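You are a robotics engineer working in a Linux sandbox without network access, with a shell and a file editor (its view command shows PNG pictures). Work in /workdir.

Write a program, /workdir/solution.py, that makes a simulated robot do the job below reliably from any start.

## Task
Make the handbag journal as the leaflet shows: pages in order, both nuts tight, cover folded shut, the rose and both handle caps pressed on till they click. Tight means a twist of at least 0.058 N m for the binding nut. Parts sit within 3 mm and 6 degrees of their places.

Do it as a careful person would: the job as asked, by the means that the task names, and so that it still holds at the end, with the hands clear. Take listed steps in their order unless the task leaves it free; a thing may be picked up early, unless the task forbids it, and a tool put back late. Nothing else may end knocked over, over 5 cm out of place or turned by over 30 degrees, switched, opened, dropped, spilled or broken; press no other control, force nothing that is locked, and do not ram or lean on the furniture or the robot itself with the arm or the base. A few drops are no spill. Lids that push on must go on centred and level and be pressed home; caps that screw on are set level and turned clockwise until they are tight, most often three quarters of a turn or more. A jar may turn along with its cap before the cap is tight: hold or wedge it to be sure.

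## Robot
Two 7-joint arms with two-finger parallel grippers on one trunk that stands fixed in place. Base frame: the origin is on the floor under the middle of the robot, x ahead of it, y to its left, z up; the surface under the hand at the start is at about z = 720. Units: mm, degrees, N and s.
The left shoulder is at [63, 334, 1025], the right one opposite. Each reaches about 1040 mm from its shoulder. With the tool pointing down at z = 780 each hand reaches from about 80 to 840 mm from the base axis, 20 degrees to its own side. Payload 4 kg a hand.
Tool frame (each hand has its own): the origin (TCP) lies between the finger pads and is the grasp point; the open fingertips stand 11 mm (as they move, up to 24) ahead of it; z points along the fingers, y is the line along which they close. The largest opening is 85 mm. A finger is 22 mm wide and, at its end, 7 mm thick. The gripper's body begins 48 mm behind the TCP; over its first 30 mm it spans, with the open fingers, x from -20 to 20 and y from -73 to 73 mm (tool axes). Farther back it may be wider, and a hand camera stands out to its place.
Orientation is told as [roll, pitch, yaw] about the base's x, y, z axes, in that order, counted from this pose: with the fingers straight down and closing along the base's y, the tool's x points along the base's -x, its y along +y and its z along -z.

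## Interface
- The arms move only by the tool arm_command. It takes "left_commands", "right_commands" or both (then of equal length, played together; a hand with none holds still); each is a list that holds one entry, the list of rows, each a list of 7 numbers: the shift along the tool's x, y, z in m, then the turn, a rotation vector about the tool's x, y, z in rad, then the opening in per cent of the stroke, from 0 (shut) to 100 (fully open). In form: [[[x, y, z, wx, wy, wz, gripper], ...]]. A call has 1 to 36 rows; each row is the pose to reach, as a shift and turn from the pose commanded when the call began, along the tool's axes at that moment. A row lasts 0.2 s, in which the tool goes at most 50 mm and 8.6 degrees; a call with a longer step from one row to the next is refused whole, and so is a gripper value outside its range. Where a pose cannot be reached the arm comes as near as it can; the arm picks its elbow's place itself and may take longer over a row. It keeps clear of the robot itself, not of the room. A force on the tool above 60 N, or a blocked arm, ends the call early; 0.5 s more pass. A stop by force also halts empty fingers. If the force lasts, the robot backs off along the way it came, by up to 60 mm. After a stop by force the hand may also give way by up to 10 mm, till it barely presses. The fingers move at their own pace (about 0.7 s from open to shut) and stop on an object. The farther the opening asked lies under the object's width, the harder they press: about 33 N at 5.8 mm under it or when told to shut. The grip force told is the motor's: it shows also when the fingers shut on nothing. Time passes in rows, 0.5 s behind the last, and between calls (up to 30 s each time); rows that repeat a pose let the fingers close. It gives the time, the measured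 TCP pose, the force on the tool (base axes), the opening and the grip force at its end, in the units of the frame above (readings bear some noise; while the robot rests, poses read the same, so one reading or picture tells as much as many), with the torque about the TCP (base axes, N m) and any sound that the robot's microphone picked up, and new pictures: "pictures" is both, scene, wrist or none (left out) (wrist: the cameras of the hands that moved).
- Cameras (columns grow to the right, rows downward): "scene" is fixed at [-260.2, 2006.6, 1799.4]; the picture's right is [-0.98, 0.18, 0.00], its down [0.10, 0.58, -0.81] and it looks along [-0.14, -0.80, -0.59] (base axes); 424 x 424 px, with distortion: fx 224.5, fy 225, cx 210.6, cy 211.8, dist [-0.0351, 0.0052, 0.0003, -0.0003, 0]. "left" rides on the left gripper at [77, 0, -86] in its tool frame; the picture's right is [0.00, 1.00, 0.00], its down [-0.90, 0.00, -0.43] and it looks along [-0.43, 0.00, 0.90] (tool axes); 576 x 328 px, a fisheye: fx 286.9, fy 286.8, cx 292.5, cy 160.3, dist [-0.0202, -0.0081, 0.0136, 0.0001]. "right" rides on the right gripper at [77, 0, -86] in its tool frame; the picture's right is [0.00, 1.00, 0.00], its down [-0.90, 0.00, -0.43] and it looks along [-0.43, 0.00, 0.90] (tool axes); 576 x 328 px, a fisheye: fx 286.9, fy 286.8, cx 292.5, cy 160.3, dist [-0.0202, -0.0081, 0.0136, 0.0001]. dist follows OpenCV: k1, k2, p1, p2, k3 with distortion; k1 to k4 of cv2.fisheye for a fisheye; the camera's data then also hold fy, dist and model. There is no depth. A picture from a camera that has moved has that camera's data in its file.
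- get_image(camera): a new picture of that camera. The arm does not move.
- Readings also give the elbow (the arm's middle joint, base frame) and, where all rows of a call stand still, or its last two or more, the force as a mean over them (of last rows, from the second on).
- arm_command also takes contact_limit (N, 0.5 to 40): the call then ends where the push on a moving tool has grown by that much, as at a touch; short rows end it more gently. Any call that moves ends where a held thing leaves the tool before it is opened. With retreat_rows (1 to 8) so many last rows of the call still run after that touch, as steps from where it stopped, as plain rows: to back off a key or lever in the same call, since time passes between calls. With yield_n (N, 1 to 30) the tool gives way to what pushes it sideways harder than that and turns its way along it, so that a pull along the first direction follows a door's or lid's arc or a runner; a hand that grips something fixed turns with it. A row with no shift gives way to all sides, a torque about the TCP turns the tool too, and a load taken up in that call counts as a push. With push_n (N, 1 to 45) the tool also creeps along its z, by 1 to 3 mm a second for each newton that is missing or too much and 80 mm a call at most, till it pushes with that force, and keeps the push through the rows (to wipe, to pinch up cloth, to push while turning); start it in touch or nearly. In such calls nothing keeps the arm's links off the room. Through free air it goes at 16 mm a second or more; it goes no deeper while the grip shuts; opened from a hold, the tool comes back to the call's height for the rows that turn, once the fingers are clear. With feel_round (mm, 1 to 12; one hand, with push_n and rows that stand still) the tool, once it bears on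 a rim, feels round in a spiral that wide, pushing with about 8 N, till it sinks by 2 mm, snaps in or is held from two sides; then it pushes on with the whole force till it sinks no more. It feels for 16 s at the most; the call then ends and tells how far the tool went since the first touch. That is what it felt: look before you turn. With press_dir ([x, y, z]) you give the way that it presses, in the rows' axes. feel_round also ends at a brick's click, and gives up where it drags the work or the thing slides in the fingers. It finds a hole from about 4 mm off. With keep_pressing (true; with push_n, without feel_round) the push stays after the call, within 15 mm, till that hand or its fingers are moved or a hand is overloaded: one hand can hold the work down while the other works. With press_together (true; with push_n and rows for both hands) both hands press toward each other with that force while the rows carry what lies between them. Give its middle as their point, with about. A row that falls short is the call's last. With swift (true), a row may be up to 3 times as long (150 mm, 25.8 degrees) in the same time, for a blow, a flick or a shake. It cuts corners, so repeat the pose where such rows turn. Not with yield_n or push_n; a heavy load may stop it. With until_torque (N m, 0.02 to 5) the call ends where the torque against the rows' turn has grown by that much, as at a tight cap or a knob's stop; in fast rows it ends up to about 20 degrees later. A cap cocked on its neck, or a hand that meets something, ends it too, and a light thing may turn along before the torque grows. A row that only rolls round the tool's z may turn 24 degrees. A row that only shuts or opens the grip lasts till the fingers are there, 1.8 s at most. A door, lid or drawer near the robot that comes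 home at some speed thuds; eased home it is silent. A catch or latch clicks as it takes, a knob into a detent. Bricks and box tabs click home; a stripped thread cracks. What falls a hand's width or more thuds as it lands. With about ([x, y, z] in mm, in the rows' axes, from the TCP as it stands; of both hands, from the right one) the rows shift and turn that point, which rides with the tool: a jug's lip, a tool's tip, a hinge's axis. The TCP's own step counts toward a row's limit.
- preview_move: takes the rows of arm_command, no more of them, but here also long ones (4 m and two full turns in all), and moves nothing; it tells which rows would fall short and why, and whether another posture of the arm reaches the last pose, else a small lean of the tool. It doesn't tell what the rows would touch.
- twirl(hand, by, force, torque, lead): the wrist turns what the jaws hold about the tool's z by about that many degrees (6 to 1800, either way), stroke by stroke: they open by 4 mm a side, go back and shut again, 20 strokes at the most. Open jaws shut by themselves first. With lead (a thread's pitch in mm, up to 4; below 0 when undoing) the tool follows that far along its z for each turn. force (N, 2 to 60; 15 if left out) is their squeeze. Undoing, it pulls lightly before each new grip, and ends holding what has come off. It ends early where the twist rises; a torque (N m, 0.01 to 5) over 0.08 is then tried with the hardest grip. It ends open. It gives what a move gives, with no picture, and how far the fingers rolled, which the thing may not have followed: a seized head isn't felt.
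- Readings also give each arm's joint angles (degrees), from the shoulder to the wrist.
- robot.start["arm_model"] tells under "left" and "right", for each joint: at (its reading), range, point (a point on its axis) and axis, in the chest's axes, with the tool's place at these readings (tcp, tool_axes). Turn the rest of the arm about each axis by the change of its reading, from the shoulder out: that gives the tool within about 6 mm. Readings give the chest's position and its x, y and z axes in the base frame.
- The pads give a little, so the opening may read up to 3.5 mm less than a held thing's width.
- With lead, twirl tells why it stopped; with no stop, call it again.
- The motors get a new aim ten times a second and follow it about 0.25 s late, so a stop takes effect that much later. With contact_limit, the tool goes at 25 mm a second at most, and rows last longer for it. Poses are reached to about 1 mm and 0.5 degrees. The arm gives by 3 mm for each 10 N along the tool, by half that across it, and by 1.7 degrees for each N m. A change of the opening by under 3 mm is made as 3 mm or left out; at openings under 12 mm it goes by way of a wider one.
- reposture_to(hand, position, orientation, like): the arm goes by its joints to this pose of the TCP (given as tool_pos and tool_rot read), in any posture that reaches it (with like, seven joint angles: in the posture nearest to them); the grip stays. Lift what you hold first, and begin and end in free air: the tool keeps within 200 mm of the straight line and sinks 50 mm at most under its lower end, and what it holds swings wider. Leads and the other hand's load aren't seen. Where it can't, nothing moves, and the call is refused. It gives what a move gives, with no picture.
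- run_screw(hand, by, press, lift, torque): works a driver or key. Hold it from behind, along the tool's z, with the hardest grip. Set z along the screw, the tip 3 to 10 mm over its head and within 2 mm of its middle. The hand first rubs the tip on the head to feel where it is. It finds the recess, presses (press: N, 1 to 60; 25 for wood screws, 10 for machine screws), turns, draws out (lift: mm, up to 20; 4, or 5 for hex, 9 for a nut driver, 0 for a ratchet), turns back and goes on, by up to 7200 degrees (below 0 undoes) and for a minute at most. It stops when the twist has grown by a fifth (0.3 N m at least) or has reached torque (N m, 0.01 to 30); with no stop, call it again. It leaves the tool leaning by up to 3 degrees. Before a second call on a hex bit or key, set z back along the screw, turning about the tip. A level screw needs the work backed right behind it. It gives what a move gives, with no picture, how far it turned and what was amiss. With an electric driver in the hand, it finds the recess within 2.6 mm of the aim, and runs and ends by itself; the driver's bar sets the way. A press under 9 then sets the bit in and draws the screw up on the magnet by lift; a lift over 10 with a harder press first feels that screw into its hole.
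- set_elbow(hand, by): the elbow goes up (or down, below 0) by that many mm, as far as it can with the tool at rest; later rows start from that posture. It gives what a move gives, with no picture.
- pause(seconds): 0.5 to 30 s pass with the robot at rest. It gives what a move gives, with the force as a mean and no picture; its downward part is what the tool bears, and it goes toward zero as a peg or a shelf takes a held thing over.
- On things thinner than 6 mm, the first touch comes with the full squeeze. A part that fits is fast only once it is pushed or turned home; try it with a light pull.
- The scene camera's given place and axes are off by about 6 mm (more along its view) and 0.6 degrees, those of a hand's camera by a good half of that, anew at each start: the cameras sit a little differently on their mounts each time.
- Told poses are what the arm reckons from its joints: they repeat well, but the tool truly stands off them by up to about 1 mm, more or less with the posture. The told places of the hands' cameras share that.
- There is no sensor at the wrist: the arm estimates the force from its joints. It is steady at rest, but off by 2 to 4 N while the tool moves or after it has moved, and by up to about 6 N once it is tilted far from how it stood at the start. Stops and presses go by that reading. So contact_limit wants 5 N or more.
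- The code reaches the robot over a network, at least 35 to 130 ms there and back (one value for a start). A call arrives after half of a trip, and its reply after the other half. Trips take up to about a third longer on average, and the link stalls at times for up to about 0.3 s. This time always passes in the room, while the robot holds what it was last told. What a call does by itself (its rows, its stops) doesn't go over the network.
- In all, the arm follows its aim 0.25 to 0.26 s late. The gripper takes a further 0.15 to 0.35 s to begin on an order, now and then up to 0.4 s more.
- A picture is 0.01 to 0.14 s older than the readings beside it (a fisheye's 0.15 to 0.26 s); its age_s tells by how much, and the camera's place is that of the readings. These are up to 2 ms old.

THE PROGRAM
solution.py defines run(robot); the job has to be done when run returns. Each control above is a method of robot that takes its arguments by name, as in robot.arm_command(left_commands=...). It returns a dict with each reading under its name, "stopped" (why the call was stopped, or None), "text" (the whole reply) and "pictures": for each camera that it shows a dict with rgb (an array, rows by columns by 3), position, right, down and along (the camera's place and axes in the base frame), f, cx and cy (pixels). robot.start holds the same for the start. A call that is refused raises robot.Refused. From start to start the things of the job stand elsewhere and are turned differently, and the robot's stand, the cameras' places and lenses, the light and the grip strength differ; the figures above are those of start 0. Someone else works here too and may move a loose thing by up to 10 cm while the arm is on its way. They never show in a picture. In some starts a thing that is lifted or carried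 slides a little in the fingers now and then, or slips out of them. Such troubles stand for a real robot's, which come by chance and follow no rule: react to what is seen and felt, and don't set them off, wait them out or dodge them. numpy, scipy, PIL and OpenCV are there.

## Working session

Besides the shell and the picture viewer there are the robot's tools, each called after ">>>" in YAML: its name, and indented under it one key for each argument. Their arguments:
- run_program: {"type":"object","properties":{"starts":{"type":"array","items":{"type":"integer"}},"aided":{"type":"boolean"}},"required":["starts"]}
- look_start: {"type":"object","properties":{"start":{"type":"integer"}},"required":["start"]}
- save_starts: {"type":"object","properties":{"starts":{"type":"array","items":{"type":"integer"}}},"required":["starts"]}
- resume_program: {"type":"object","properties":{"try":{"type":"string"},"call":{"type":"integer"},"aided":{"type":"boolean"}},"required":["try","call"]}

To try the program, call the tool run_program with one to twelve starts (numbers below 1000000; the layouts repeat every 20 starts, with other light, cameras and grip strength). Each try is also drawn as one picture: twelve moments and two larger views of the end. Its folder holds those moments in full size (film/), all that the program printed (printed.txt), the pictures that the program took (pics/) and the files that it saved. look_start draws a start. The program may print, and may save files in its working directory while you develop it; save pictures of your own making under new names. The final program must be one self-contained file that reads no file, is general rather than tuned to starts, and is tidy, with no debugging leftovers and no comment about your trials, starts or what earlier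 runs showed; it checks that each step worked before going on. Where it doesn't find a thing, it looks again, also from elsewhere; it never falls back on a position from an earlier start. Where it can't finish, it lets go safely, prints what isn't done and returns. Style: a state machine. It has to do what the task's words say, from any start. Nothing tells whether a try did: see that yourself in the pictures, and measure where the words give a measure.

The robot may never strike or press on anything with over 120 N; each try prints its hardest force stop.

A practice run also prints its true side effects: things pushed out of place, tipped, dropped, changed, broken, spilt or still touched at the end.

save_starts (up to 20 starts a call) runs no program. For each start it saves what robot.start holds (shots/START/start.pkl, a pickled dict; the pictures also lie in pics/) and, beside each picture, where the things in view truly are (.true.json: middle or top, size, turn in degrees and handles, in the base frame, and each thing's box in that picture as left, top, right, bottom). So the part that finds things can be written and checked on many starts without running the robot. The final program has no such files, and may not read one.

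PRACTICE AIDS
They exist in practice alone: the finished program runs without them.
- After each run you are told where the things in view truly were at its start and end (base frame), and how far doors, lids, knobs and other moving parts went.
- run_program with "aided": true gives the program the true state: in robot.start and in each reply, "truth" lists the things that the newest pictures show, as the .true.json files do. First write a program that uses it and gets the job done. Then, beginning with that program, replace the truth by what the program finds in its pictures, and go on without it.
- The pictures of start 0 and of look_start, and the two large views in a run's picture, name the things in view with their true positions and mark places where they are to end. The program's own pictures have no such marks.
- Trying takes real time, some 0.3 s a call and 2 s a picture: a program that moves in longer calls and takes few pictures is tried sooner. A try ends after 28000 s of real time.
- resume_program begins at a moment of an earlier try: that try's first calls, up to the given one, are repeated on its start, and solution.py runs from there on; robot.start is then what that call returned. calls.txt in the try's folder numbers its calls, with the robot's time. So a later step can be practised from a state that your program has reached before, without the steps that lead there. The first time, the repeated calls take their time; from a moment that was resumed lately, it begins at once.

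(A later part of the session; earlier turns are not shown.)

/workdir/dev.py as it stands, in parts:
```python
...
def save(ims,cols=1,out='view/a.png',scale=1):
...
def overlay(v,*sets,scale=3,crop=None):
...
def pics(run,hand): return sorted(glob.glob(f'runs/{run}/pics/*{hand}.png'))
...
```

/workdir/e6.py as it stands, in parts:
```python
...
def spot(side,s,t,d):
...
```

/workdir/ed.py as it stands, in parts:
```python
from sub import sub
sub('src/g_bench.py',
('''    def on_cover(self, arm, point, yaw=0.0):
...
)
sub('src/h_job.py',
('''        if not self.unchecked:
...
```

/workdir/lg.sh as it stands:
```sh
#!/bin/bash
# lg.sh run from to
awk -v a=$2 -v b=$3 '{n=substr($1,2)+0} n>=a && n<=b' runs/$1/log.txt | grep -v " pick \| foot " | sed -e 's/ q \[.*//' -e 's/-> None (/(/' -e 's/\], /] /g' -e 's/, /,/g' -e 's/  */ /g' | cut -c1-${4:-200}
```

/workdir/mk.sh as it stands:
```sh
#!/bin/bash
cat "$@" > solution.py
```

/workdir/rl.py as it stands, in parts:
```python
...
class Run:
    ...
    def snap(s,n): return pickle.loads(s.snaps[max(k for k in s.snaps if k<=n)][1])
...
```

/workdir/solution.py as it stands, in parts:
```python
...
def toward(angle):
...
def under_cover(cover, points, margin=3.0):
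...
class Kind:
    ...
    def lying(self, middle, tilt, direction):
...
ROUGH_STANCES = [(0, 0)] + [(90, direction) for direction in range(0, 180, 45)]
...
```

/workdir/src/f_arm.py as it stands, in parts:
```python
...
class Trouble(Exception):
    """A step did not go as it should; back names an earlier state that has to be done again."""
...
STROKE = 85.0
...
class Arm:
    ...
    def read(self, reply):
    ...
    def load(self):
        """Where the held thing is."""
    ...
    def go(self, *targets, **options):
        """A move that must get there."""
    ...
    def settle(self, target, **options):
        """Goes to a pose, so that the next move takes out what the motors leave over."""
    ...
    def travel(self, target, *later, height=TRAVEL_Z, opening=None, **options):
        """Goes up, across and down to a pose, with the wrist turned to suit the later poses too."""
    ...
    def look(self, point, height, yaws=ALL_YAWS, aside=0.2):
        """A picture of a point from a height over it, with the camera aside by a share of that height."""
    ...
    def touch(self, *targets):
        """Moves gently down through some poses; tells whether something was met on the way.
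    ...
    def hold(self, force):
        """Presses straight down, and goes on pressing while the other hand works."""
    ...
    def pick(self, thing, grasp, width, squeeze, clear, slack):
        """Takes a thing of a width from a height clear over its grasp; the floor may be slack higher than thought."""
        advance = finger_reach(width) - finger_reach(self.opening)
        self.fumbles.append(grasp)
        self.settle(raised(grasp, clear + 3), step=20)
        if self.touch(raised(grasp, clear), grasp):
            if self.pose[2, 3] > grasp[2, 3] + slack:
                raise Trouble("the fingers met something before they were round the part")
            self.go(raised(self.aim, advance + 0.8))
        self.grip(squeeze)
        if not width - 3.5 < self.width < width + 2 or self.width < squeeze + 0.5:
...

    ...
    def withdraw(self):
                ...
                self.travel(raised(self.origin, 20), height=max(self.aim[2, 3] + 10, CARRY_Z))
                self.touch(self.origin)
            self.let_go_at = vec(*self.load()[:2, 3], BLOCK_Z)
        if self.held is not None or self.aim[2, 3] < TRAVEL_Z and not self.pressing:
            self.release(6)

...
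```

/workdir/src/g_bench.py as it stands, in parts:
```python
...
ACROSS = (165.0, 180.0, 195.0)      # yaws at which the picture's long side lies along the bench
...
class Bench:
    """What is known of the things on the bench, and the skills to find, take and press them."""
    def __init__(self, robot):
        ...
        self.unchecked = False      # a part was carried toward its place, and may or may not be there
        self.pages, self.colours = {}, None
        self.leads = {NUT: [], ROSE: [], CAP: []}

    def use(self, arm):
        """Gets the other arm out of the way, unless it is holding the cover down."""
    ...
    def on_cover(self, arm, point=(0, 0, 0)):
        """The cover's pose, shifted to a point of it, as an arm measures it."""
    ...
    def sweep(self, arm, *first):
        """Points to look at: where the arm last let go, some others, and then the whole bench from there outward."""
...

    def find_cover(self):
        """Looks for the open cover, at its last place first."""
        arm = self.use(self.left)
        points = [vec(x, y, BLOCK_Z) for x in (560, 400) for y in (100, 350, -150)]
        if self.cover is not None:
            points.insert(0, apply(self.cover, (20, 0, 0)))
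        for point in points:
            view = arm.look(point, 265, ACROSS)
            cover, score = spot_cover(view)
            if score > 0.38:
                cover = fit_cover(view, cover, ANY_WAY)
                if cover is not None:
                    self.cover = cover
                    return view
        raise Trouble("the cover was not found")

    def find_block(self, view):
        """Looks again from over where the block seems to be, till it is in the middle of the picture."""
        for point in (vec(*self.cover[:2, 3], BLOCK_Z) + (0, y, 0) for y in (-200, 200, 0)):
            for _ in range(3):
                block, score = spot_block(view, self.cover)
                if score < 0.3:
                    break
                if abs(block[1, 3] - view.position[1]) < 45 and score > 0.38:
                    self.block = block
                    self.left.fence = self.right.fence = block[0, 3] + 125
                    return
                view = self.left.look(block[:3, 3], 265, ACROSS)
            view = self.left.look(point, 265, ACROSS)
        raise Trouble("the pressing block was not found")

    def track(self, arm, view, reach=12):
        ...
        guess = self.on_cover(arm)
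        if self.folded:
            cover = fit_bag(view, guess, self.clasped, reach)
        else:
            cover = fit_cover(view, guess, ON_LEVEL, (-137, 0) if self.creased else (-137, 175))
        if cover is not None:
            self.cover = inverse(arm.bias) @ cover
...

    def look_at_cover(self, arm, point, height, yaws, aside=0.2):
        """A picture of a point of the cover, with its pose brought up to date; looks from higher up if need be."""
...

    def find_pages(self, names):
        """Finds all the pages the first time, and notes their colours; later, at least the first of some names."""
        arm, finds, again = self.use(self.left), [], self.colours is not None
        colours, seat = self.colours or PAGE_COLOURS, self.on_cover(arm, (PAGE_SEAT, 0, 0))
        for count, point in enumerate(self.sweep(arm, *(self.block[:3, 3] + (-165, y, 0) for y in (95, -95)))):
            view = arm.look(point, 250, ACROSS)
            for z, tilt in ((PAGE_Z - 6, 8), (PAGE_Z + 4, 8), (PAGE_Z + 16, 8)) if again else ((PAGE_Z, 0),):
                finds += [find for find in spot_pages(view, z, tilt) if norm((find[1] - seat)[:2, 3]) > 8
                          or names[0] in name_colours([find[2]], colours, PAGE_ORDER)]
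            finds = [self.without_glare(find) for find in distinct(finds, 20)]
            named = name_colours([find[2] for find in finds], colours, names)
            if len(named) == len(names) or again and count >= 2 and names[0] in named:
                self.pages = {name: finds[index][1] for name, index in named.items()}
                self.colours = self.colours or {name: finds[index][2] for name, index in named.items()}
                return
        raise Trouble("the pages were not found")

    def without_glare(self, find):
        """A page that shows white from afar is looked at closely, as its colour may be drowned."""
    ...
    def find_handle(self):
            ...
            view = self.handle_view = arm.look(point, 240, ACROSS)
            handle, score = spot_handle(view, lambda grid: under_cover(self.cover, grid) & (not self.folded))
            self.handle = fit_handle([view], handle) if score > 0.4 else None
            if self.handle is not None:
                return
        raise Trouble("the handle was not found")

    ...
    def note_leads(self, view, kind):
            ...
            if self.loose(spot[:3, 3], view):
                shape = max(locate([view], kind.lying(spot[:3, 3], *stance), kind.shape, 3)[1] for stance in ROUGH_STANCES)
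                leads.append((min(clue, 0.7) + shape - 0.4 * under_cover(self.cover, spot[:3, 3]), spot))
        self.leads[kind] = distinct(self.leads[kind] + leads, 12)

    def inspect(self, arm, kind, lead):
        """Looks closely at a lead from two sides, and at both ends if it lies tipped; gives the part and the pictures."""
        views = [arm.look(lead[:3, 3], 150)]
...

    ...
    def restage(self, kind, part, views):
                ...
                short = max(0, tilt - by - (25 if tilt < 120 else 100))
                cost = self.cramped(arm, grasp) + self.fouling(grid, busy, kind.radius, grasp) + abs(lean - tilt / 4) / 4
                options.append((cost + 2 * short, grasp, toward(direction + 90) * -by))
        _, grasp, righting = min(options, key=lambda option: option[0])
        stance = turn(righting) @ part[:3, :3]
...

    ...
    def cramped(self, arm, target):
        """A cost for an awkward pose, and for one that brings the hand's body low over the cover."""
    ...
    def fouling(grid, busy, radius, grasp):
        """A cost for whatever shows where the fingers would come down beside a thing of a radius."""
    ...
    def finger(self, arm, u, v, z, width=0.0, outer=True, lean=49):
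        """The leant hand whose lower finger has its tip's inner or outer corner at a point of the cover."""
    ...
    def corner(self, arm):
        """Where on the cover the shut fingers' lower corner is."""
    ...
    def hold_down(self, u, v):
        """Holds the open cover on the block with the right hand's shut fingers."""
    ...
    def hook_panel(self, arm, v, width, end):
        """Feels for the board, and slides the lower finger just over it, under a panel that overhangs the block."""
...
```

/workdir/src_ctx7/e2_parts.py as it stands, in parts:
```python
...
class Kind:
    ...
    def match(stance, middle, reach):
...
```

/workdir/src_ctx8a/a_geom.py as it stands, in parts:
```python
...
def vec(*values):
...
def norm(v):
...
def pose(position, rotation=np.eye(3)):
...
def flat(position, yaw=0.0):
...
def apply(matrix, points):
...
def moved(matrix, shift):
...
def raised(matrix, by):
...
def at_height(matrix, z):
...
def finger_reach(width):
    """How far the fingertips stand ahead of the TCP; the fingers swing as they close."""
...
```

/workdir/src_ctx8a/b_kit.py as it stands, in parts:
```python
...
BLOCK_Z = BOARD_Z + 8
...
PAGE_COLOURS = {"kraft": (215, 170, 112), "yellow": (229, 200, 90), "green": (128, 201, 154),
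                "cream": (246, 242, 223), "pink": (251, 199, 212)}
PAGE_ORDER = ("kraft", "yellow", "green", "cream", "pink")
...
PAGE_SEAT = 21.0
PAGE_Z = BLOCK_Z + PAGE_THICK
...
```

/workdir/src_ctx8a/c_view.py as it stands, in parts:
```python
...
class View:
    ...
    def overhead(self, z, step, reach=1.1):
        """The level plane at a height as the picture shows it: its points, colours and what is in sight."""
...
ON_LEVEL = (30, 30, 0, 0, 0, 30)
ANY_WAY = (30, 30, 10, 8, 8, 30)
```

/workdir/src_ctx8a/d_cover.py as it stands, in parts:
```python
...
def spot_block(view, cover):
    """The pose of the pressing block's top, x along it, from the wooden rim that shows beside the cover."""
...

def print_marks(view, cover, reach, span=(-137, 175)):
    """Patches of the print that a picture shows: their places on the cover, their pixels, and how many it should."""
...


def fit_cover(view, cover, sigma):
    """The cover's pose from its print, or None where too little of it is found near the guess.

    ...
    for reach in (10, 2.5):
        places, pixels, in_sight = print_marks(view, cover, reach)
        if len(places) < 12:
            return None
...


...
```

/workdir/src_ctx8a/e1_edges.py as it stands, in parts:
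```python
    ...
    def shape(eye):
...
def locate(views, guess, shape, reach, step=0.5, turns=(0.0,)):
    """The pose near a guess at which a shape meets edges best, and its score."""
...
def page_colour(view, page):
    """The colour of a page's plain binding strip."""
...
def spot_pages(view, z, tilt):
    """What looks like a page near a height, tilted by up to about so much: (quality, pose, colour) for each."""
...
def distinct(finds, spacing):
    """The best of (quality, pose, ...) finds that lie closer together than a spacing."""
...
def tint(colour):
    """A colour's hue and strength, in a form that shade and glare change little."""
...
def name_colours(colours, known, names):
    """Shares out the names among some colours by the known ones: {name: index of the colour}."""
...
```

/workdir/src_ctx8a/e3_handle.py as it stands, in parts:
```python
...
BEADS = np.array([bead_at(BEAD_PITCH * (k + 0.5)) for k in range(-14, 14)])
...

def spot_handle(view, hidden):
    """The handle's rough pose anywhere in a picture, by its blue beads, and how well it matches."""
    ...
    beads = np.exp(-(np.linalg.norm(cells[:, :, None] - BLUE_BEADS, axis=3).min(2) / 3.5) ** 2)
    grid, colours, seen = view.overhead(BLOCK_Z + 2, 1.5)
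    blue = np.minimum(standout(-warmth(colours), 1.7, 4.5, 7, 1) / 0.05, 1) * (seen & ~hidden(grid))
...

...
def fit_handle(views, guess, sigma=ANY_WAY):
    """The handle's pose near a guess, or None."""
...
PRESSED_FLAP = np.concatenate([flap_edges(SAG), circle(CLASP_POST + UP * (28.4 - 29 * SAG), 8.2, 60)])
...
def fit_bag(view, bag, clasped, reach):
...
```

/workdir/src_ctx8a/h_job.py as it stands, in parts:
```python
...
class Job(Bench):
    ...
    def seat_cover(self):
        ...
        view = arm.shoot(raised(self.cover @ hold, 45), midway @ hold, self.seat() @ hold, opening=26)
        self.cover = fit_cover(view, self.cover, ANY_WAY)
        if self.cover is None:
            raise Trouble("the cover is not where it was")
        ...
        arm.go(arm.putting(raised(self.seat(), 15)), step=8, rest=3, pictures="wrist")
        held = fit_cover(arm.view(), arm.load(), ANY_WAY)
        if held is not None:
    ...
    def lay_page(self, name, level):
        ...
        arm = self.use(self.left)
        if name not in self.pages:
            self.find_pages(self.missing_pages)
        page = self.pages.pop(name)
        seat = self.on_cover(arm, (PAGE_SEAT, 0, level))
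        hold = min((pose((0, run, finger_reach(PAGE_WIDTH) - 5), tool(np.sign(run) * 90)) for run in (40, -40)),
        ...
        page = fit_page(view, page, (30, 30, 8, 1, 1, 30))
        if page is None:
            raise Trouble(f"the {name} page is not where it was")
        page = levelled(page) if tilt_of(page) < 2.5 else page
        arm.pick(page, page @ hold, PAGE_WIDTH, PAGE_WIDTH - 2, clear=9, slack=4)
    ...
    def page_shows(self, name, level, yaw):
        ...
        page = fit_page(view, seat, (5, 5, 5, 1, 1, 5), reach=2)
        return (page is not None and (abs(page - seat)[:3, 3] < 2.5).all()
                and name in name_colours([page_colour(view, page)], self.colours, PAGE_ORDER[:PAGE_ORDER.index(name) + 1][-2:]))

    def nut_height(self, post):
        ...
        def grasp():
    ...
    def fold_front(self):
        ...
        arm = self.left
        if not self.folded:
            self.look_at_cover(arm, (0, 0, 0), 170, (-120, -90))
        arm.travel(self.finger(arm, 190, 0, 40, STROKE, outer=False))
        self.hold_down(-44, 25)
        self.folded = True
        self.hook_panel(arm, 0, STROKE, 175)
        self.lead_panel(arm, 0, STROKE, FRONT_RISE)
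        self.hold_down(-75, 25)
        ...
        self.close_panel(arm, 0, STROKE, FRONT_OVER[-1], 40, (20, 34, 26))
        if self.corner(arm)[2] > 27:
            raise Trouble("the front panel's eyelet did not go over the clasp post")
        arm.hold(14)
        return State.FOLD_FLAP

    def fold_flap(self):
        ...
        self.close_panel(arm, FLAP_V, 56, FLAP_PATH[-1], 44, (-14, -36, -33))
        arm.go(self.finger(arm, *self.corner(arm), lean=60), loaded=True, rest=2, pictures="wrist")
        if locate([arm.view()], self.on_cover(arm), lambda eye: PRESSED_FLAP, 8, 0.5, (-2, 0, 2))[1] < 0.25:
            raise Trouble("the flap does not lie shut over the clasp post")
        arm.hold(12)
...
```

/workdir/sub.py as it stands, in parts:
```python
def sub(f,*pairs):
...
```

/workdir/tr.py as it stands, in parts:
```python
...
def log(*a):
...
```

View /workdir/view/a.png

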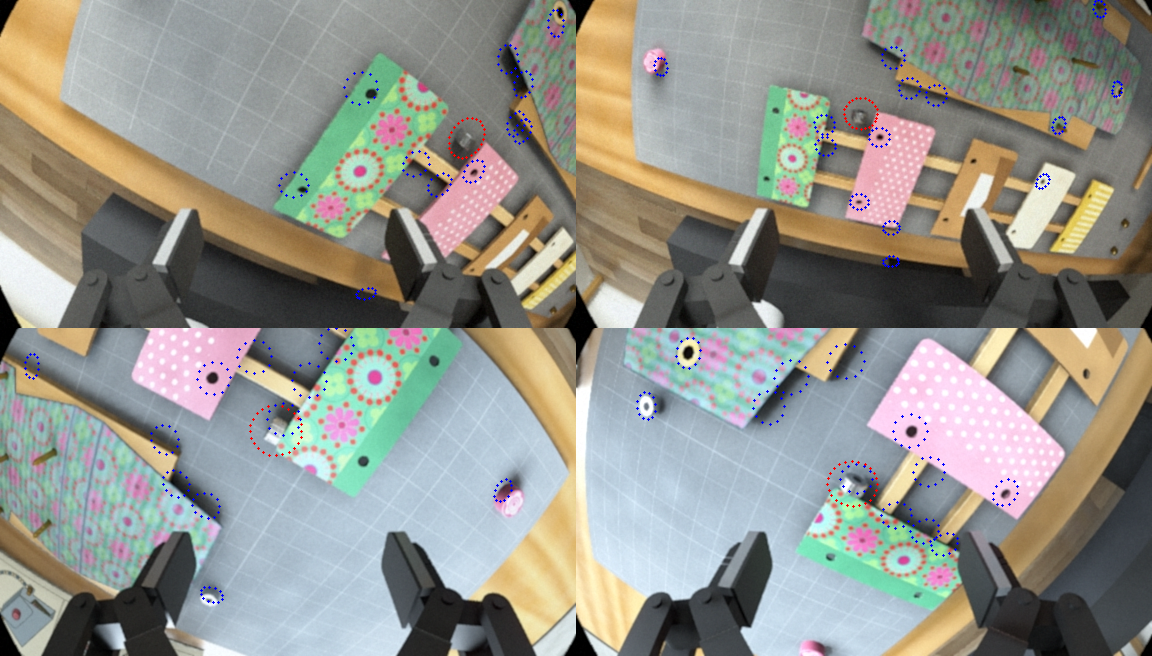

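```bash
cd /workdir && python3 - <<'EOF'
from sub import sub
sub('src/f_arm.py',('''        advance = finger_reach(width) - finger_reach(self.opening)
        self.fumbles.append(grasp)
        self.settle(raised(grasp, clear + 3), step=20)
        if self.touch(raised(grasp, clear), grasp):
            if self.pose[2, 3] > grasp[2, 3] + slack:
                raise Trouble("the fingers met something before they were round the part")
            self.go(raised(self.aim, advance + 0.8))
''','''        advance = finger_reach(width) - finger_reach(self.opening)      # the fingertips come down as they close
        self.fumbles.append(grasp)
        self.settle(raised(grasp, clear + 3), step=20)
        floor = self.touch(raised(grasp, clear), raised(grasp, -advance))
        if self.pose[2, 3] > grasp[2, 3] + slack:
            raise Trouble("the fingers met something before they were round the part")
        self.go(raised(self.aim, advance + 0.8 * floor))
'''),
('''                self.touch(self.origin)
''','''                self.touch(self.origin)
                self.fumbles.append(self.origin)
'''))
sub('src/d_cover.py',('def fit_cover(view, cover, sigma):','def fit_cover(view, cover, sigma, span=(-137, 175)):'),
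('print_marks(view, cover, reach)\n','print_marks(view, cover, reach, span)\n'),
('def print_marks(view, cover, reach, span=(-137, 175)):','def print_marks(view, cover, reach, span):'))
sub('src/g_bench.py',('''        for point in points:
            view = arm.look(point, 265, ACROSS)
''','''        for point in points:
            view = self.overview(point)
'''),
('''    def find_cover(self):
        """Looks for the open cover, at its last place first."""
        arm = self.use(self.left)
''','''    def overview(self, point):
        return self.use(self.left).look(point, 265, ACROSS, aside=0.3)

    def find_cover(self):
        """Looks for the open cover, at its last place first."""
'''),
('''        for point in (vec(*self.cover[:2, 3], BLOCK_Z) + (0, y, 0) for y in (-200, 200, 0)):
            for _ in range(3):
                block, score = spot_block(view, self.cover)
                if score < 0.3:
                    break
                if abs(block[1, 3] - view.position[1]) < 45 and score > 0.38:
                    self.block = block
                    self.left.fence = self.right.fence = block[0, 3] + 125
                    return
                view = self.left.look(block[:3, 3], 265, ACROSS)
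            view = self.left.look(point, 265, ACROSS)
''','''        for aside, least in ((-200, 0.38), (200, 0.38), (0, 0.38), (0, 0.31)):
            for _ in range(3):
                block, score = spot_block(view, self.cover)
                if score < 0.3:
                    break
                if abs(block[1, 3] - view.position[1]) < 45 and score > least:
                    self.block = block
                    self.left.fence = self.right.fence = block[0, 3] + 125
                    return
                view = self.overview(block[:3, 3])
            view = self.overview(vec(*self.cover[:2, 3], BLOCK_Z) + (0, aside, 0))
'''),
('''    def find_pages(self, names):
        """Finds all the pages the first time, and notes their colours; later, at least the first of some names."""
        arm, finds, again = self.use(self.left), [], self.colours is not None
        colours, seat = self.colours or PAGE_COLOURS, self.on_cover(arm, (PAGE_SEAT, 0, 0))
        for count, point in enumerate(self.sweep(arm, *(self.block[:3, 3] + (-165, y, 0) for y in (95, -95)))):
            view = arm.look(point, 250, ACROSS)
            for z, tilt in ((PAGE_Z - 6, 8), (PAGE_Z + 4, 8), (PAGE_Z + 16, 8)) if again else ((PAGE_Z, 0),):
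                finds += [find for find in spot_pages(view, z, tilt) if norm((find[1] - seat)[:2, 3]) > 8
                          or names[0] in name_colours([find[2]], colours, PAGE_ORDER)]
            finds = [self.without_glare(find) for find in distinct(finds, 20)]
            named = name_colours([find[2] for find in finds], colours, names)
            if len(named) == len(names) or again and count >= 2 and names[0] in named:
                self.pages = {name: finds[index][1] for name, index in named.items()}
                self.colours = self.colours or {name: finds[index][2] for name, index in named.items()}
                return
        raise Trouble("the pages were not found")
''','''    def sweep_for_pages(self, stances):
        """Yields, after each picture, all that has looked like a page at some heights and tilts so far."""
        arm, finds = self.use(self.left), []
        for point in self.sweep(arm, *(self.block[:3, 3] + (-165, y, 0) for y in (95, -95))):
            view = arm.look(point, 250, ACROSS)
            finds += [find for z, tilt in stances for find in spot_pages(view, z, tilt)]
            finds = [self.without_glare(find) for find in distinct(finds, 20)]
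            yield finds
        raise Trouble("the pages were not found")

    def find_pages(self):
        """Finds all the pages, and notes how their colours look in this light."""
        for finds in self.sweep_for_pages([(PAGE_Z, 0)]):
            if len(finds) >= len(PAGE_ORDER):
                for name, index in name_colours([colour for *_, colour in finds], PAGE_COLOURS, PAGE_ORDER).items():
                    _, self.pages[name], self.colours[name] = finds[index]
                return

    def find_page(self, name):
        """Finds a page that is no longer where it was."""
        for finds in self.sweep_for_pages([(PAGE_Z + rise, 8) for rise in (-6, 4, 16)]):
            for _, page, colour in finds:
                if name in name_colours([colour], self.colours, PAGE_ORDER):
                    return page
'''),
("self.pages, self.colours = {}, None","self.pages, self.colours = {}, {}"))
sub('src/h_job.py',('''        if name not in self.pages:
            self.find_pages(self.missing_pages)
        page = self.pages.pop(name)
''','''        if not self.colours:
            self.find_pages()
        page = self.pages.pop(name) if name in self.pages else self.find_page(name)
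'''),
('''        if not self.folded:
            self.look_at_cover(arm, (0, 0, 0), 170, (-120, -90))
        arm.travel(self.finger(arm, 190, 0, 40, STROKE, outer=False))
        self.hold_down(-44, 25)
        self.folded = True
        self.hook_panel(arm, 0, STROKE, 175)
''','''        if self.creased:
            arm.go(at_height(arm.aim, 880))
        self.look_at_cover(arm, (-50 * self.creased, 0, 0), 230 if self.creased else 170, (-120, -90))
        arm.travel(self.finger(arm, 190, 0, 40, STROKE, outer=False), height=arm.aim[2, 3])
        self.hold_down(-44, 25)
        self.hook_panel(arm, 0, STROKE, 175)
        self.creased = True
'''),
('''        if self.corner(arm)[2] > 27:
            raise Trouble("the front panel's eyelet did not go over the clasp post")
        arm.hold(14)
''','''        if not 22.5 < self.corner(arm)[2] < 27:
            raise Trouble("the front panel's eyelet did not go over the clasp post")
        arm.hold(14)
        self.folded = True
'''),
('''        if locate([arm.view()], self.on_cover(arm), lambda eye: PRESSED_FLAP, 8, 0.5, (-2, 0, 2))[1] < 0.25:
''','''        _, score = locate([arm.view()], self.on_cover(arm), lambda eye: PRESSED_FLAP, 8, 0.5, (-2, 0, 2))
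        if score < 0.25 or not 23.5 < self.corner(arm)[2] < 30:
'''))
EOF
cat > t_col.py <<'EOF'
from rl import *
tot=bad=0; worst=[]
for d in sorted(glob.glob('runs/028_*')):
    r=Run(d[5:]); L=open(d+'/log.txt').read().split('\n')
    for l in L:
        m=re.match(r'\[(\d+) .*fit_page V(\d+) .* -> \(\[(.*?)\], (.*?), (.*?)\)',l)
        if not m: continue
        n=int(m[2]); later=[k for k in r.snaps if k>=n]
        s=r.snap(n); cols=s['colours'] or (later and pickle.loads(r.snaps[min(later)][1])['colours'])
        if not cols or not s['missing_pages']: continue
        name=s['missing_pages'][0]; p=flat(eval(m[3]),float(m[4])); v=r(n)
        c=page_colour(v,p); ds={k:norm(tint(c)-tint(x)) for k,x in cols.items()}
        margin=min(x for k,x in ds.items() if k!=name)-ds[name]; tot+=1; worst.append((round(margin,2),d[-2:],n,name,round(p[2,3]),c.round().tolist()))
print(tot); [print(w) for w in sorted(worst)[:10]]
EOF
python3 t_col.py
python3 - <<'EOF'
import os; os.chdir('/workdir')
exec(open('rl.py').read())
r=Run('030_start58'); print(r.pics.keys())
import glob
d=r.snap(183); c=d['cover']
n=max(r.pics); v=r(n)
for g in (c,moved(c,(0,-8,0)),moved(c,(3,-15,0))): print(P(g),P(fit_cover(v,g,ON_LEVEL,(-137,0))),P(fit_cover(v,g,ON_LEVEL)))
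EOF
```

```text
133
(-1.06, '51', 103, 'green', 742, [216.0, 178.0, 67.0])
(-1.02, '47', 66, 'green', 742, [180.0, 147.0, 62.0])
(-1.01, '49', 66, 'green', 742, [218.0, 172.0, 68.0])
(-0.98, '40', 120, 'green', 740, [253.0, 217.0, 92.0])
(-0.93, '58', 102, 'green', 744, [254.0, 232.0, 117.0])
(-0.92, '58', 118, 'cream', 747, [113.0, 188.0, 149.0])
(-0.91, '47', 82, 'cream', 745, [64.0, 105.0, 76.0])
(-0.86, '51', 119, 'cream', 744, [73.0, 125.0, 84.0])
(-0.78, '49', 82, 'cream', 745, [81.0, 130.0, 90.0])
(-0.75, '40', 153, 'cream', 744, [103.0, 175.0, 127.0])
dict_keys([0, 185, 220])
([650.63, 9.07, 737.13], 89.86, 0.0) None None
([650.63, 1.07, 737.13], 89.86, 0.0) ([655.09, -6.0, 737.13], 89.54, 0.0) ([655.09, -6.0, 737.13], 89.54, 0.0)
([653.63, -5.93, 737.13], 89.86, 0.0) ([655.09, -6.01, 737.13], 89.54, 0.0) ([655.08, -6.01, 737.13], 89.54, 0.0)
```

```bash
cd /workdir && sed -i 's/s=r.snap(n);/s=r.snap(n-1);/' t_col.py && python3 t_col.py && python3 - <<'EOF'
from sub import sub
sub('src/g_bench.py',('''        if self.folded:
            cover = fit_bag(view, guess, self.clasped, reach)
        else:
            cover = fit_cover(view, guess, ON_LEVEL, (-137, 0) if self.creased else (-137, 175))
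''','''        cover = fit_bag(view, guess, self.clasped, reach) if self.folded else self.fit_open(view, guess, ON_LEVEL)
'''),
('''    def overview(self, point):''','''    def fit_open(self, view, guess, sigma=ANY_WAY):
        """The open cover's pose near a guess, or None. Once the front panel is creased, it no longer lies flat."""
        return fit_cover(view, guess, sigma, (-137, 0 if self.creased else 175))

    def overview(self, point):'''),
('''            if score > 0.38:
                cover = fit_cover(view, cover, ANY_WAY)
                if cover is not None:
                    self.cover = cover
                    return view
''','''            cover = self.fit_open(view, cover) if score > (0.2 if self.creased else 0.33) else None
            if cover is not None:
                self.cover = cover
                return view
'''))
sub('src/h_job.py',('''        self.cover = fit_cover(view, self.cover, ANY_WAY)
''','''        self.cover = self.fit_open(view, self.cover)
'''),('fit_cover(arm.view(), arm.load(), ANY_WAY)','self.fit_open(arm.view(), arm.load())'))
sub('src/d_cover.py',('def fit_cover(view, cover, sigma, span=(-137, 175)):','def fit_cover(view, cover, sigma, span):'))
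EOF
for s in 46 51; do ./lg.sh 028_start$s 200 600 150 | grep -A14 "DROP.*" | grep -B1 -A14 "LAY_HANDLE" | grep "DROP\|spot_handle\|fit_handle" | tail -9 | sed -e 's/ [0-9]*s\]/]/'; done; grep DROP runs/028_start46/log.txt runs/028_start51/log.txt
```

```text
138
(-0.41, '42', 142, 'yellow', 742, [219.0, 201.0, 168.0])
(-0.39, '42', 139, 'yellow', 742, [207.0, 190.0, 157.0])
(-0.38, '42', 126, 'yellow', 738, [189.0, 171.0, 142.0])
(-0.38, '42', 132, 'yellow', 783, [215.0, 195.0, 161.0])
(-0.08, '46', 97, 'cream', 783, [254.0, 255.0, 255.0])
(-0.02, '46', 104, 'cream', 748, [250.0, 255.0, 255.0])
(0.01, '49', 91, 'cream', 782, [205.0, 179.0, 146.0])
(0.02, '49', 85, 'cream', 738, [229.0, 200.0, 164.0])
(0.08, '46', 107, 'pink', 738, [255.0, 255.0, 255.0])
(0.1, '46', 120, 'pink', 750, [249.0, 219.0, 229.0])
[269] fit_handle ['V269'] ([516.2,13.4,737.8] 90.1,0.0) -> None
[270] spot_handle V270 -> [([510.3,57.0,736.0] 62.0,0.0),0.4]
[271] spot_handle V271 -> [([477.1,-82.0,736.0] -104.0,0.0),0.17]
[272] spot_handle V272 -> [([499.7,-44.9,736.0] -128.0,0.0),0.2]
[273] spot_handle V273 -> [([513.6,76.7,736.0] 40.0,0.0),0.38]
[274] spot_handle V274 -> [([506.0,63.2,736.0] 62.0,0.0),0.39]
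[275] spot_handle V275 -> [([539.9,51.6,736.0] 16.0,0.0),0.15]
[276] spot_handle V276 -> [([564.3,97.4,736.0] 48.0,0.0),0.16]
[271] fit_handle ['V271'] ([556.3,-160.3,737.1] 90.9,0.0) -> None
[272] spot_handle V272 -> [([611.3,-224.7,736.0] -28.0,0.0),0.41]
[272] fit_handle ['V272'] ([611.3,-224.7,736.0] -28.0,0.0) -> None
[273] spot_handle V273 -> [([623.6,-207.0,736.0] 10.0,0.0),0.33]
[274] spot_handle V274 -> [([620.4,-203.4,736.0] 12.0,0.0),0.32]
[275] spot_handle V275 -> [([619.6,-220.2,736.0] -10.0,0.0),0.37]
[276] spot_handle V276 -> [([608.8,-243.4,736.0] -52.0,0.0),0.43]
[276] fit_handle ['V276'] ([608.8,-243.4,736.0] -52.0,0.0) -> None
runs/028_start46/log.txt:[211 424s]    DROP 0.4 -30 ([387.4, 252.3, 779.8], -149.9, 29.7)
runs/028_start46/log.txt:[263 523s]    DROP 0.8 -4 ([510.1, 79.4, 811.8], 89.8, 4.0)
runs/028_start51/log.txt:[223 440s]    DROP 0.0 -14 ([376.7, 250.4, 778.9], 179.9, 13.6)
runs/028_start51/log.txt:[265 523s]    DROP 0.8 -4 ([618.4, -242.8, 808.2], -33.5, 7.3)
```

```bash
cd /workdir && python3 - <<'EOF'
from sub import sub
sub('src/g_bench.py',('''        """Finds a page that is no longer where it was."""
        for finds in self.sweep_for_pages([(PAGE_Z + rise, 8) for rise in (-6, 4, 16)]):
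            for _, page, colour in finds:
                if name in name_colours([colour], self.colours, PAGE_ORDER):
                    return page
''','''        """Finds a page that is no longer where it was."""
        taken = [self.on_cover(self.left, (PAGE_SEAT, 0, 0)), *self.pages.values()]
        for finds in self.sweep_for_pages([(PAGE_Z + rise, 8) for rise in (-6, 4, 16)]):
            for _, page, colour in finds:
                if self.may_be(name, colour) and all(norm((page - other)[:2, 3]) > 15 for other in taken):
                    return page
        self.unchecked = True
        raise Trouble(f"the {name} page was not found")

    def may_be(self, name, colour):
        """Whether a colour suits a page nearly as well as it suits any."""
        errors = {page: norm(tint(colour) - tint(known)) for page, known in self.colours.items()}
        return errors[name] < min(errors.values()) + 0.22
'''),
('''            yield finds
        raise Trouble("the pages were not found")
''','''            yield finds
'''),
('''                    _, self.pages[name], self.colours[name] = finds[index]
                return
''','''                    _, self.pages[name], self.colours[name] = finds[index]
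                return
        raise Trouble("the pages were not found")
'''))
sub('src/h_job.py',('''        if page is None:
            raise Trouble(f"the {name} page is not where it was")
''','''        if page is None or not self.may_be(name, page_colour(view, page)):
            raise Trouble(f"the {name} page is not where it was")
'''))
sub('src/e3_handle.py',('def spot_handle(view, hidden):','def spot_handle(view, z, hidden):'),('view.overhead(BLOCK_Z + 2, 1.5)','view.overhead(z, 1.5)'))
EOF
cat > t_h.py <<'EOF'
from rl import *
ims=[]
for s,ns in ((46,(270,273,274)),(51,(272,273,276))):
    r=Run(f'028_start{s}')
    for n in ns:
        v=r(n); best=None
        for z in (736,748,760,772):
            h,sc=spot_handle(v,z,lambda g:np.zeros(g.shape[:2],bool))
            f=fit_handle([v],h,(30,30,15,15,15,30)) if sc>.3 else None
            print(s,n,z,P(h),round(sc,2),P(f)); best=f if f is not None else best
        ims.append(overlay(v,*([apply(best,BEADS[:,0])] if best is not None else []),scale=1))
save(ims,3,scale=.7)
EOF
python3 t_h.py
```

```text
46 270 736 ([510.31, 56.97, 736.0], 62.0, 0.0) 0.4 None
46 270 748 ([504.32, 65.13, 748.0], 86.0, 0.0) 0.46 ([509.51, 75.71, 764.89], 89.38, 1.76)
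46 270 760 ([507.18, 72.74, 760.0], 90.0, 0.0) 0.69 ([509.51, 75.71, 764.89], 89.38, 1.76)
46 270 772 ([510.18, 77.24, 772.0], 90.0, 0.0) 0.68 ([509.51, 75.7, 764.87], 89.38, 1.76)
46 273 736 ([513.55, 76.67, 736.0], 40.0, 0.0) 0.38 None
46 273 748 ([500.08, 83.74, 748.0], 90.0, 0.0) 0.48 ([509.09, 76.4, 762.12], 89.47, 2.78)
46 273 760 ([506.08, 79.24, 760.0], 90.0, 0.0) 0.66 ([508.36, 77.01, 758.15], 89.72, 4.97)
46 273 772 ([510.58, 73.24, 772.0], 90.0, 0.0) 0.57 ([509.1, 76.37, 762.64], 89.43, 2.37)
46 274 736 ([506.01, 63.17, 736.0], 62.0, 0.0) 0.39 None
46 274 748 ([501.45, 69.91, 748.0], 88.0, 0.0) 0.47 ([509.13, 75.62, 764.55], 89.25, 1.32)
46 274 760 ([505.88, 74.44, 760.0], 90.0, 0.0) 0.7 ([509.13, 75.61, 764.54], 89.25, 1.32)
46 274 772 ([510.38, 75.94, 772.0], 90.0, 0.0) 0.67 ([509.15, 75.62, 765.12], 89.22, 0.91)
51 272 736 ([611.28, -224.67, 736.0], -28.0, 0.0) 0.41 None
51 272 748 ([620.5, -238.75, 748.0], -38.0, 0.0) 0.49 ([621.33, -240.56, 740.24], -38.97, 17.71)
51 272 760 ([625.35, -231.71, 760.0], -34.0, 0.0) 0.46 ([621.33, -240.56, 740.28], -38.97, 17.72)
51 272 772 ([625.52, -245.97, 772.0], -40.0, 0.0) 0.34 ([621.31, -240.55, 740.22], -38.97, 17.7)
51 273 736 ([623.57, -207.05, 736.0], 10.0, 0.0) 0.33 None
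51 273 748 ([626.57, -214.55, 748.0], 10.0, 0.0) 0.34 None
51 273 760 ([629.57, -222.05, 760.0], 10.0, 0.0) 0.38 ([629.37, -222.11, 755.46], 5.73, 14.0)
51 273 772 ([631.92, -243.75, 772.0], -14.0, 0.0) 0.37 ([626.69, -230.17, 746.21], -17.06, 15.88)
51 276 736 ([608.82, -243.38, 736.0], -52.0, 0.0) 0.43 None
51 276 748 ([620.08, -245.84, 748.0], -40.0, 0.0) 0.46 ([621.54, -240.64, 739.57], -38.9, 17.72)
51 276 760 ([621.58, -242.84, 760.0], -40.0, 0.0) 0.44 ([621.54, -240.64, 739.57], -38.9, 17.71)
51 276 772 ([624.58, -241.34, 772.0], -40.0, 0.0) 0.37 ([622.0, -241.75, 742.77], -39.3, 14.86)
```

```bash
cd /workdir && python3 - <<'EOF'
from sub import sub
sub('src/g_bench.py',('''            handle, score = spot_handle(view, lambda grid: under_cover(self.cover, grid) & (not self.folded))
            self.handle = fit_handle([view], handle) if score > 0.4 else None
            if self.handle is not None:
                return
''','''            for z, sigma in ((BLOCK_Z + 2, ANY_WAY), (BLOCK_Z + 20, (30, 30, 15, 15, 15, 30))):
                handle, score = spot_handle(view, z, lambda grid: under_cover(self.cover, grid) & (not self.folded))
                self.handle = fit_handle([view], handle, sigma) if score > 0.4 else None
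                if self.handle is not None:
                    return
'''),
('''                shape = max(locate([view], kind.lying(spot[:3, 3], *stance), kind.shape, 3)[1] for stance in ROUGH_STANCES)
''','''                guesses = [kind.lying(spot[:3, 3], *stance) for stance in ROUGH_STANCES]
                shape = max(locate([view], guess, kind.shape, 3)[1] for guess in guesses)
'''),
('''"""Looks closely at a lead from two sides, and at both ends if it lies tipped; gives the part and the pictures."""''',
 '''"""Looks closely at a lead from two sides, and at both ends if it is tipped; gives the part and the views."""'''),
('''                cost = self.cramped(arm, grasp) + self.fouling(grid, busy, kind.radius, grasp) + abs(lean - tilt / 4) / 4
                options.append((cost + 2 * short, grasp, toward(direction + 90) * -by))
''','''                cost = self.cramped(arm, grasp) + self.fouling(grid, busy, kind.radius, grasp)
                options.append((cost + abs(lean - tilt / 4) / 4 + 2 * short, grasp, toward(direction + 90) * -by))
'''))
sub('src/h_job.py',('''        return (page is not None and (abs(page - seat)[:3, 3] < 2.5).all()
                and name in name_colours([page_colour(view, page)], self.colours, PAGE_ORDER[:PAGE_ORDER.index(name) + 1][-2:]))
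''','''        top_two = PAGE_ORDER[:PAGE_ORDER.index(name) + 1][-2:]
        return (page is not None and (abs(page - seat)[:3, 3] < 2.5).all()
                and name in name_colours([page_colour(view, page)], self.colours, top_two))
'''))
EOF
cat > opt.py <<'EOF'

import os
START=int(os.getcwd().split('start')[-1].split('_')[0])
LIMIT={s.name:8 for s in State}; LIMIT.update({"FOLD_FRONT":3,"FOLD_FLAP":5,"CHECK":2}); TMAX=1700
_hook=Bench.hook_panel
def hook(self,arm,v,width,end):
    try: _hook(self,arm,v,width,end)
    finally: log('   hooked',arm.name,'z0',round(self.finger(arm,end,v,0,width,outer=False)[2,3],1),*st(arm))
Bench.hook_panel=hook
EOF
cp opt.py opt_plain.py; awk 'length>120{print FILENAME": "FNR}' src/*.py; ./mk.sh src/[a-z]*.py tr.py res.py opt.py; python3 -m pyflakes solution.py 2>&1 | head; python3 -m py_compile solution.py; rm -rf src_ctx9a; cp -r src src_ctx9a
```

```text
python3.13: No module named pyflakes
```

```bash
cd /workdir && (cat opt_plain.py; echo 'RESUME=("028_start58",183); STOP="PRESS_ROSE"') > opt.py && ./mk.sh src/[a-z]*.py tr.py res.py opt.py
```

```text
(no output)
```

>>> resume_program:
  try: "028_start58"
  call: 183

```text
start 58: the program ran to its end; ended at 489 s after 61 calls; force stops 0; side effects: none; picture: runs/031_start58/film.png
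truly, at the start (base frame, mm): journal cover middle [635.0, 137.0, 753.0], turned 108.0 degrees; board page middle [480.0, 30.0, 735.0], turned -90.0 degrees; board page middle [480.0, -155.0, 735.0], turned -90.0 degrees; board page middle [480.0, 215.0, 735.0], turned -90.0 degrees; board page middle [480.0, -63.0, 735.0], turned -90.0 degrees; board page middle [480.0, 122.0, 735.0], turned -90.0 degrees; bead handle middle [667.0, -220.0, 735.0], turned 136.0 degrees; binding nut middle [611.0, 369.0, 730.0], turned 34.0 degrees; binding nut middle [695.0, 314.0, 730.0], turned -58.0 degrees; rose button middle [515.0, 373.0, 732.0], turned -138.0 degrees; handle cap middle [540.0, -217.0, 732.0], turned 176.0 degrees; handle cap middle [513.0, -370.0, 726.0], turned -175.0 degrees; page rest middle [480.0, 26.0, 730.0], turned -90.0 degrees; project board middle [575.0, 30.0, 723.0], turned -90.0 degrees; journal cover flap middle [602.0, 239.0, 734.0], turned to -0.0 degrees (shut 90.0, open 0.0); handle rest middle [625.0, -286.0, 730.0], turned -90.0 degrees
truly, at the end (base frame, mm): journal cover middle [653.0, 8.0, 753.0], turned -90.0 degrees; board page middle [652.0, 29.0, 749.0], turned -90.0 degrees; bead handle middle [665.0, -274.0, 736.0], turned 137.0 degrees; handle cap middle [540.0, -217.0, 732.0], turned 176.0 degrees; handle cap middle [513.0, -370.0, 726.0], turned -175.0 degrees; handle rest middle [625.0, -286.0, 730.0], turned -90.0 degrees
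truly, parts that move: journal cover flap turns from 90 (shut) to 0 (open) degrees: -0 at the start, -0 to 100.3 on the way, 59.3 at the end; journal cover top strip turns from 90 (shut) to 0 (open) degrees: 0.5 at the start, -0.2 to 93.9 on the way, 55.2 at the end; journal cover front panel turns from 90 (shut) to 0 (open) degrees: -0 at the start, -0 to 96.3 on the way, 56.4 at the end; journal cover spine turns from 90 (shut) to 0 (open) degrees: 0 at the start, 0 to 101.8 on the way, 60 at the end
FOLD_FRON@183 FOLD_FLAP@216 The journal is finished.
end 244 489.2 real 706
```

```bash
cd /workdir && ./lg.sh 031_start58 183 244 200 | grep "touch\|hooked\|corner\|XX\|locate\|==" | uniq | sed -e 's/ q .*//'
```

```text
[183 0s] == FOLD_FRONT real 2
[191 392s] right touch ([623.8,-49.1,750.0] 0.1,131.0) -> True ([623.9,-49.5,755.4] 0.0,131.1) w 0.0 F [0.3,-0.5,1.3]
[191 392s] corner right -> [-44.45,24.97,1.36]
[196 398s] left touch ([651.4,173.4,768.2] -0.2,131.0) -> True ([651.9,174.3,770.2] 0.1,131.2) w 85.4 F [0.2,0.2,2.3]
[198 403s] hooked left z0 776.2 ([650.4,151.4,778.2] -0.4,130.7) w 85.0 F [0.4,-0.9,-2.0]
[204 416s] right touch ([623.9,-80.1,750.0] 0.1,131.0) -> True ([623.8,-80.5,755.2] 0.0,130.9) w 0.0 F [-0.1,0.3,0.0]
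[204 416s] corner right -> [-75.38,25.04,1.22]
[213 428s] left touch ([651.0,44.8,774.9] -0.2,131.0) -> True ([651.6,45.4,786.0] -0.3,131.2) w 0.0 F [1.6,-1.1,-0.2]
[214 429s] corner left -> [20.54,-0.57,29.3]
[215 434s] corner left -> [28.31,-1.71,24.25]
[216 435s] == FOLD_FLAP real 359
[222 443s] right touch ([616.9,-132.0,761.2] 0.1,131.0) -> True ([617.1,-133.3,763.3] 0.2,130.9) w 56.6 F [-1.0,-1.6,3.6]
[224 448s] hooked right z0 769.2 ([616.4,-109.7,771.3] 0.2,130.7) w 56.6 F [-0.3,-0.6,-1.5]
[231 463s] right touch ([616.8,-19.1,773.0] 0.1,131.0) -> True ([617.3,-18.7,779.7] -0.0,131.0) w 0.0 F [0.1,0.1,0.0]
[232 464s] corner right -> [-13.21,30.93,25.57]
[233 469s] corner right -> [-28.14,31.77,26.81]
[234 471s] locate ['V234'] ([648.7,10.5,735.2] 90.1,0.0) -> [([652.2,7.5,735.2] 90.1,0.0),0.4]
[234 471s] corner right -> [-28.8,31.74,28.5]
```

```bash
cd /workdir && python3 - <<'EOF'
from sub import sub
sub('src/h_job.py',('''        arm.go(self.finger(arm, *self.corner(arm), lean=60), loaded=True, rest=2, pictures="wrist")
''','''        u, v, z = self.corner(arm)
        arm.go(self.finger(arm, u, v, z, lean=60), loaded=True, rest=2, pictures="wrist")
'''),('not 23.5 < self.corner(arm)[2] < 30:','not 23.5 < z < 29.8:'))
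EOF
cp opt_plain.py opt.py; ./mk.sh src/[a-z]*.py tr.py res.py opt.py; python3 -m py_compile solution.py; rm -rf src_ctx9a; cp -r src src_ctx9a
```

```text
(no output)
```

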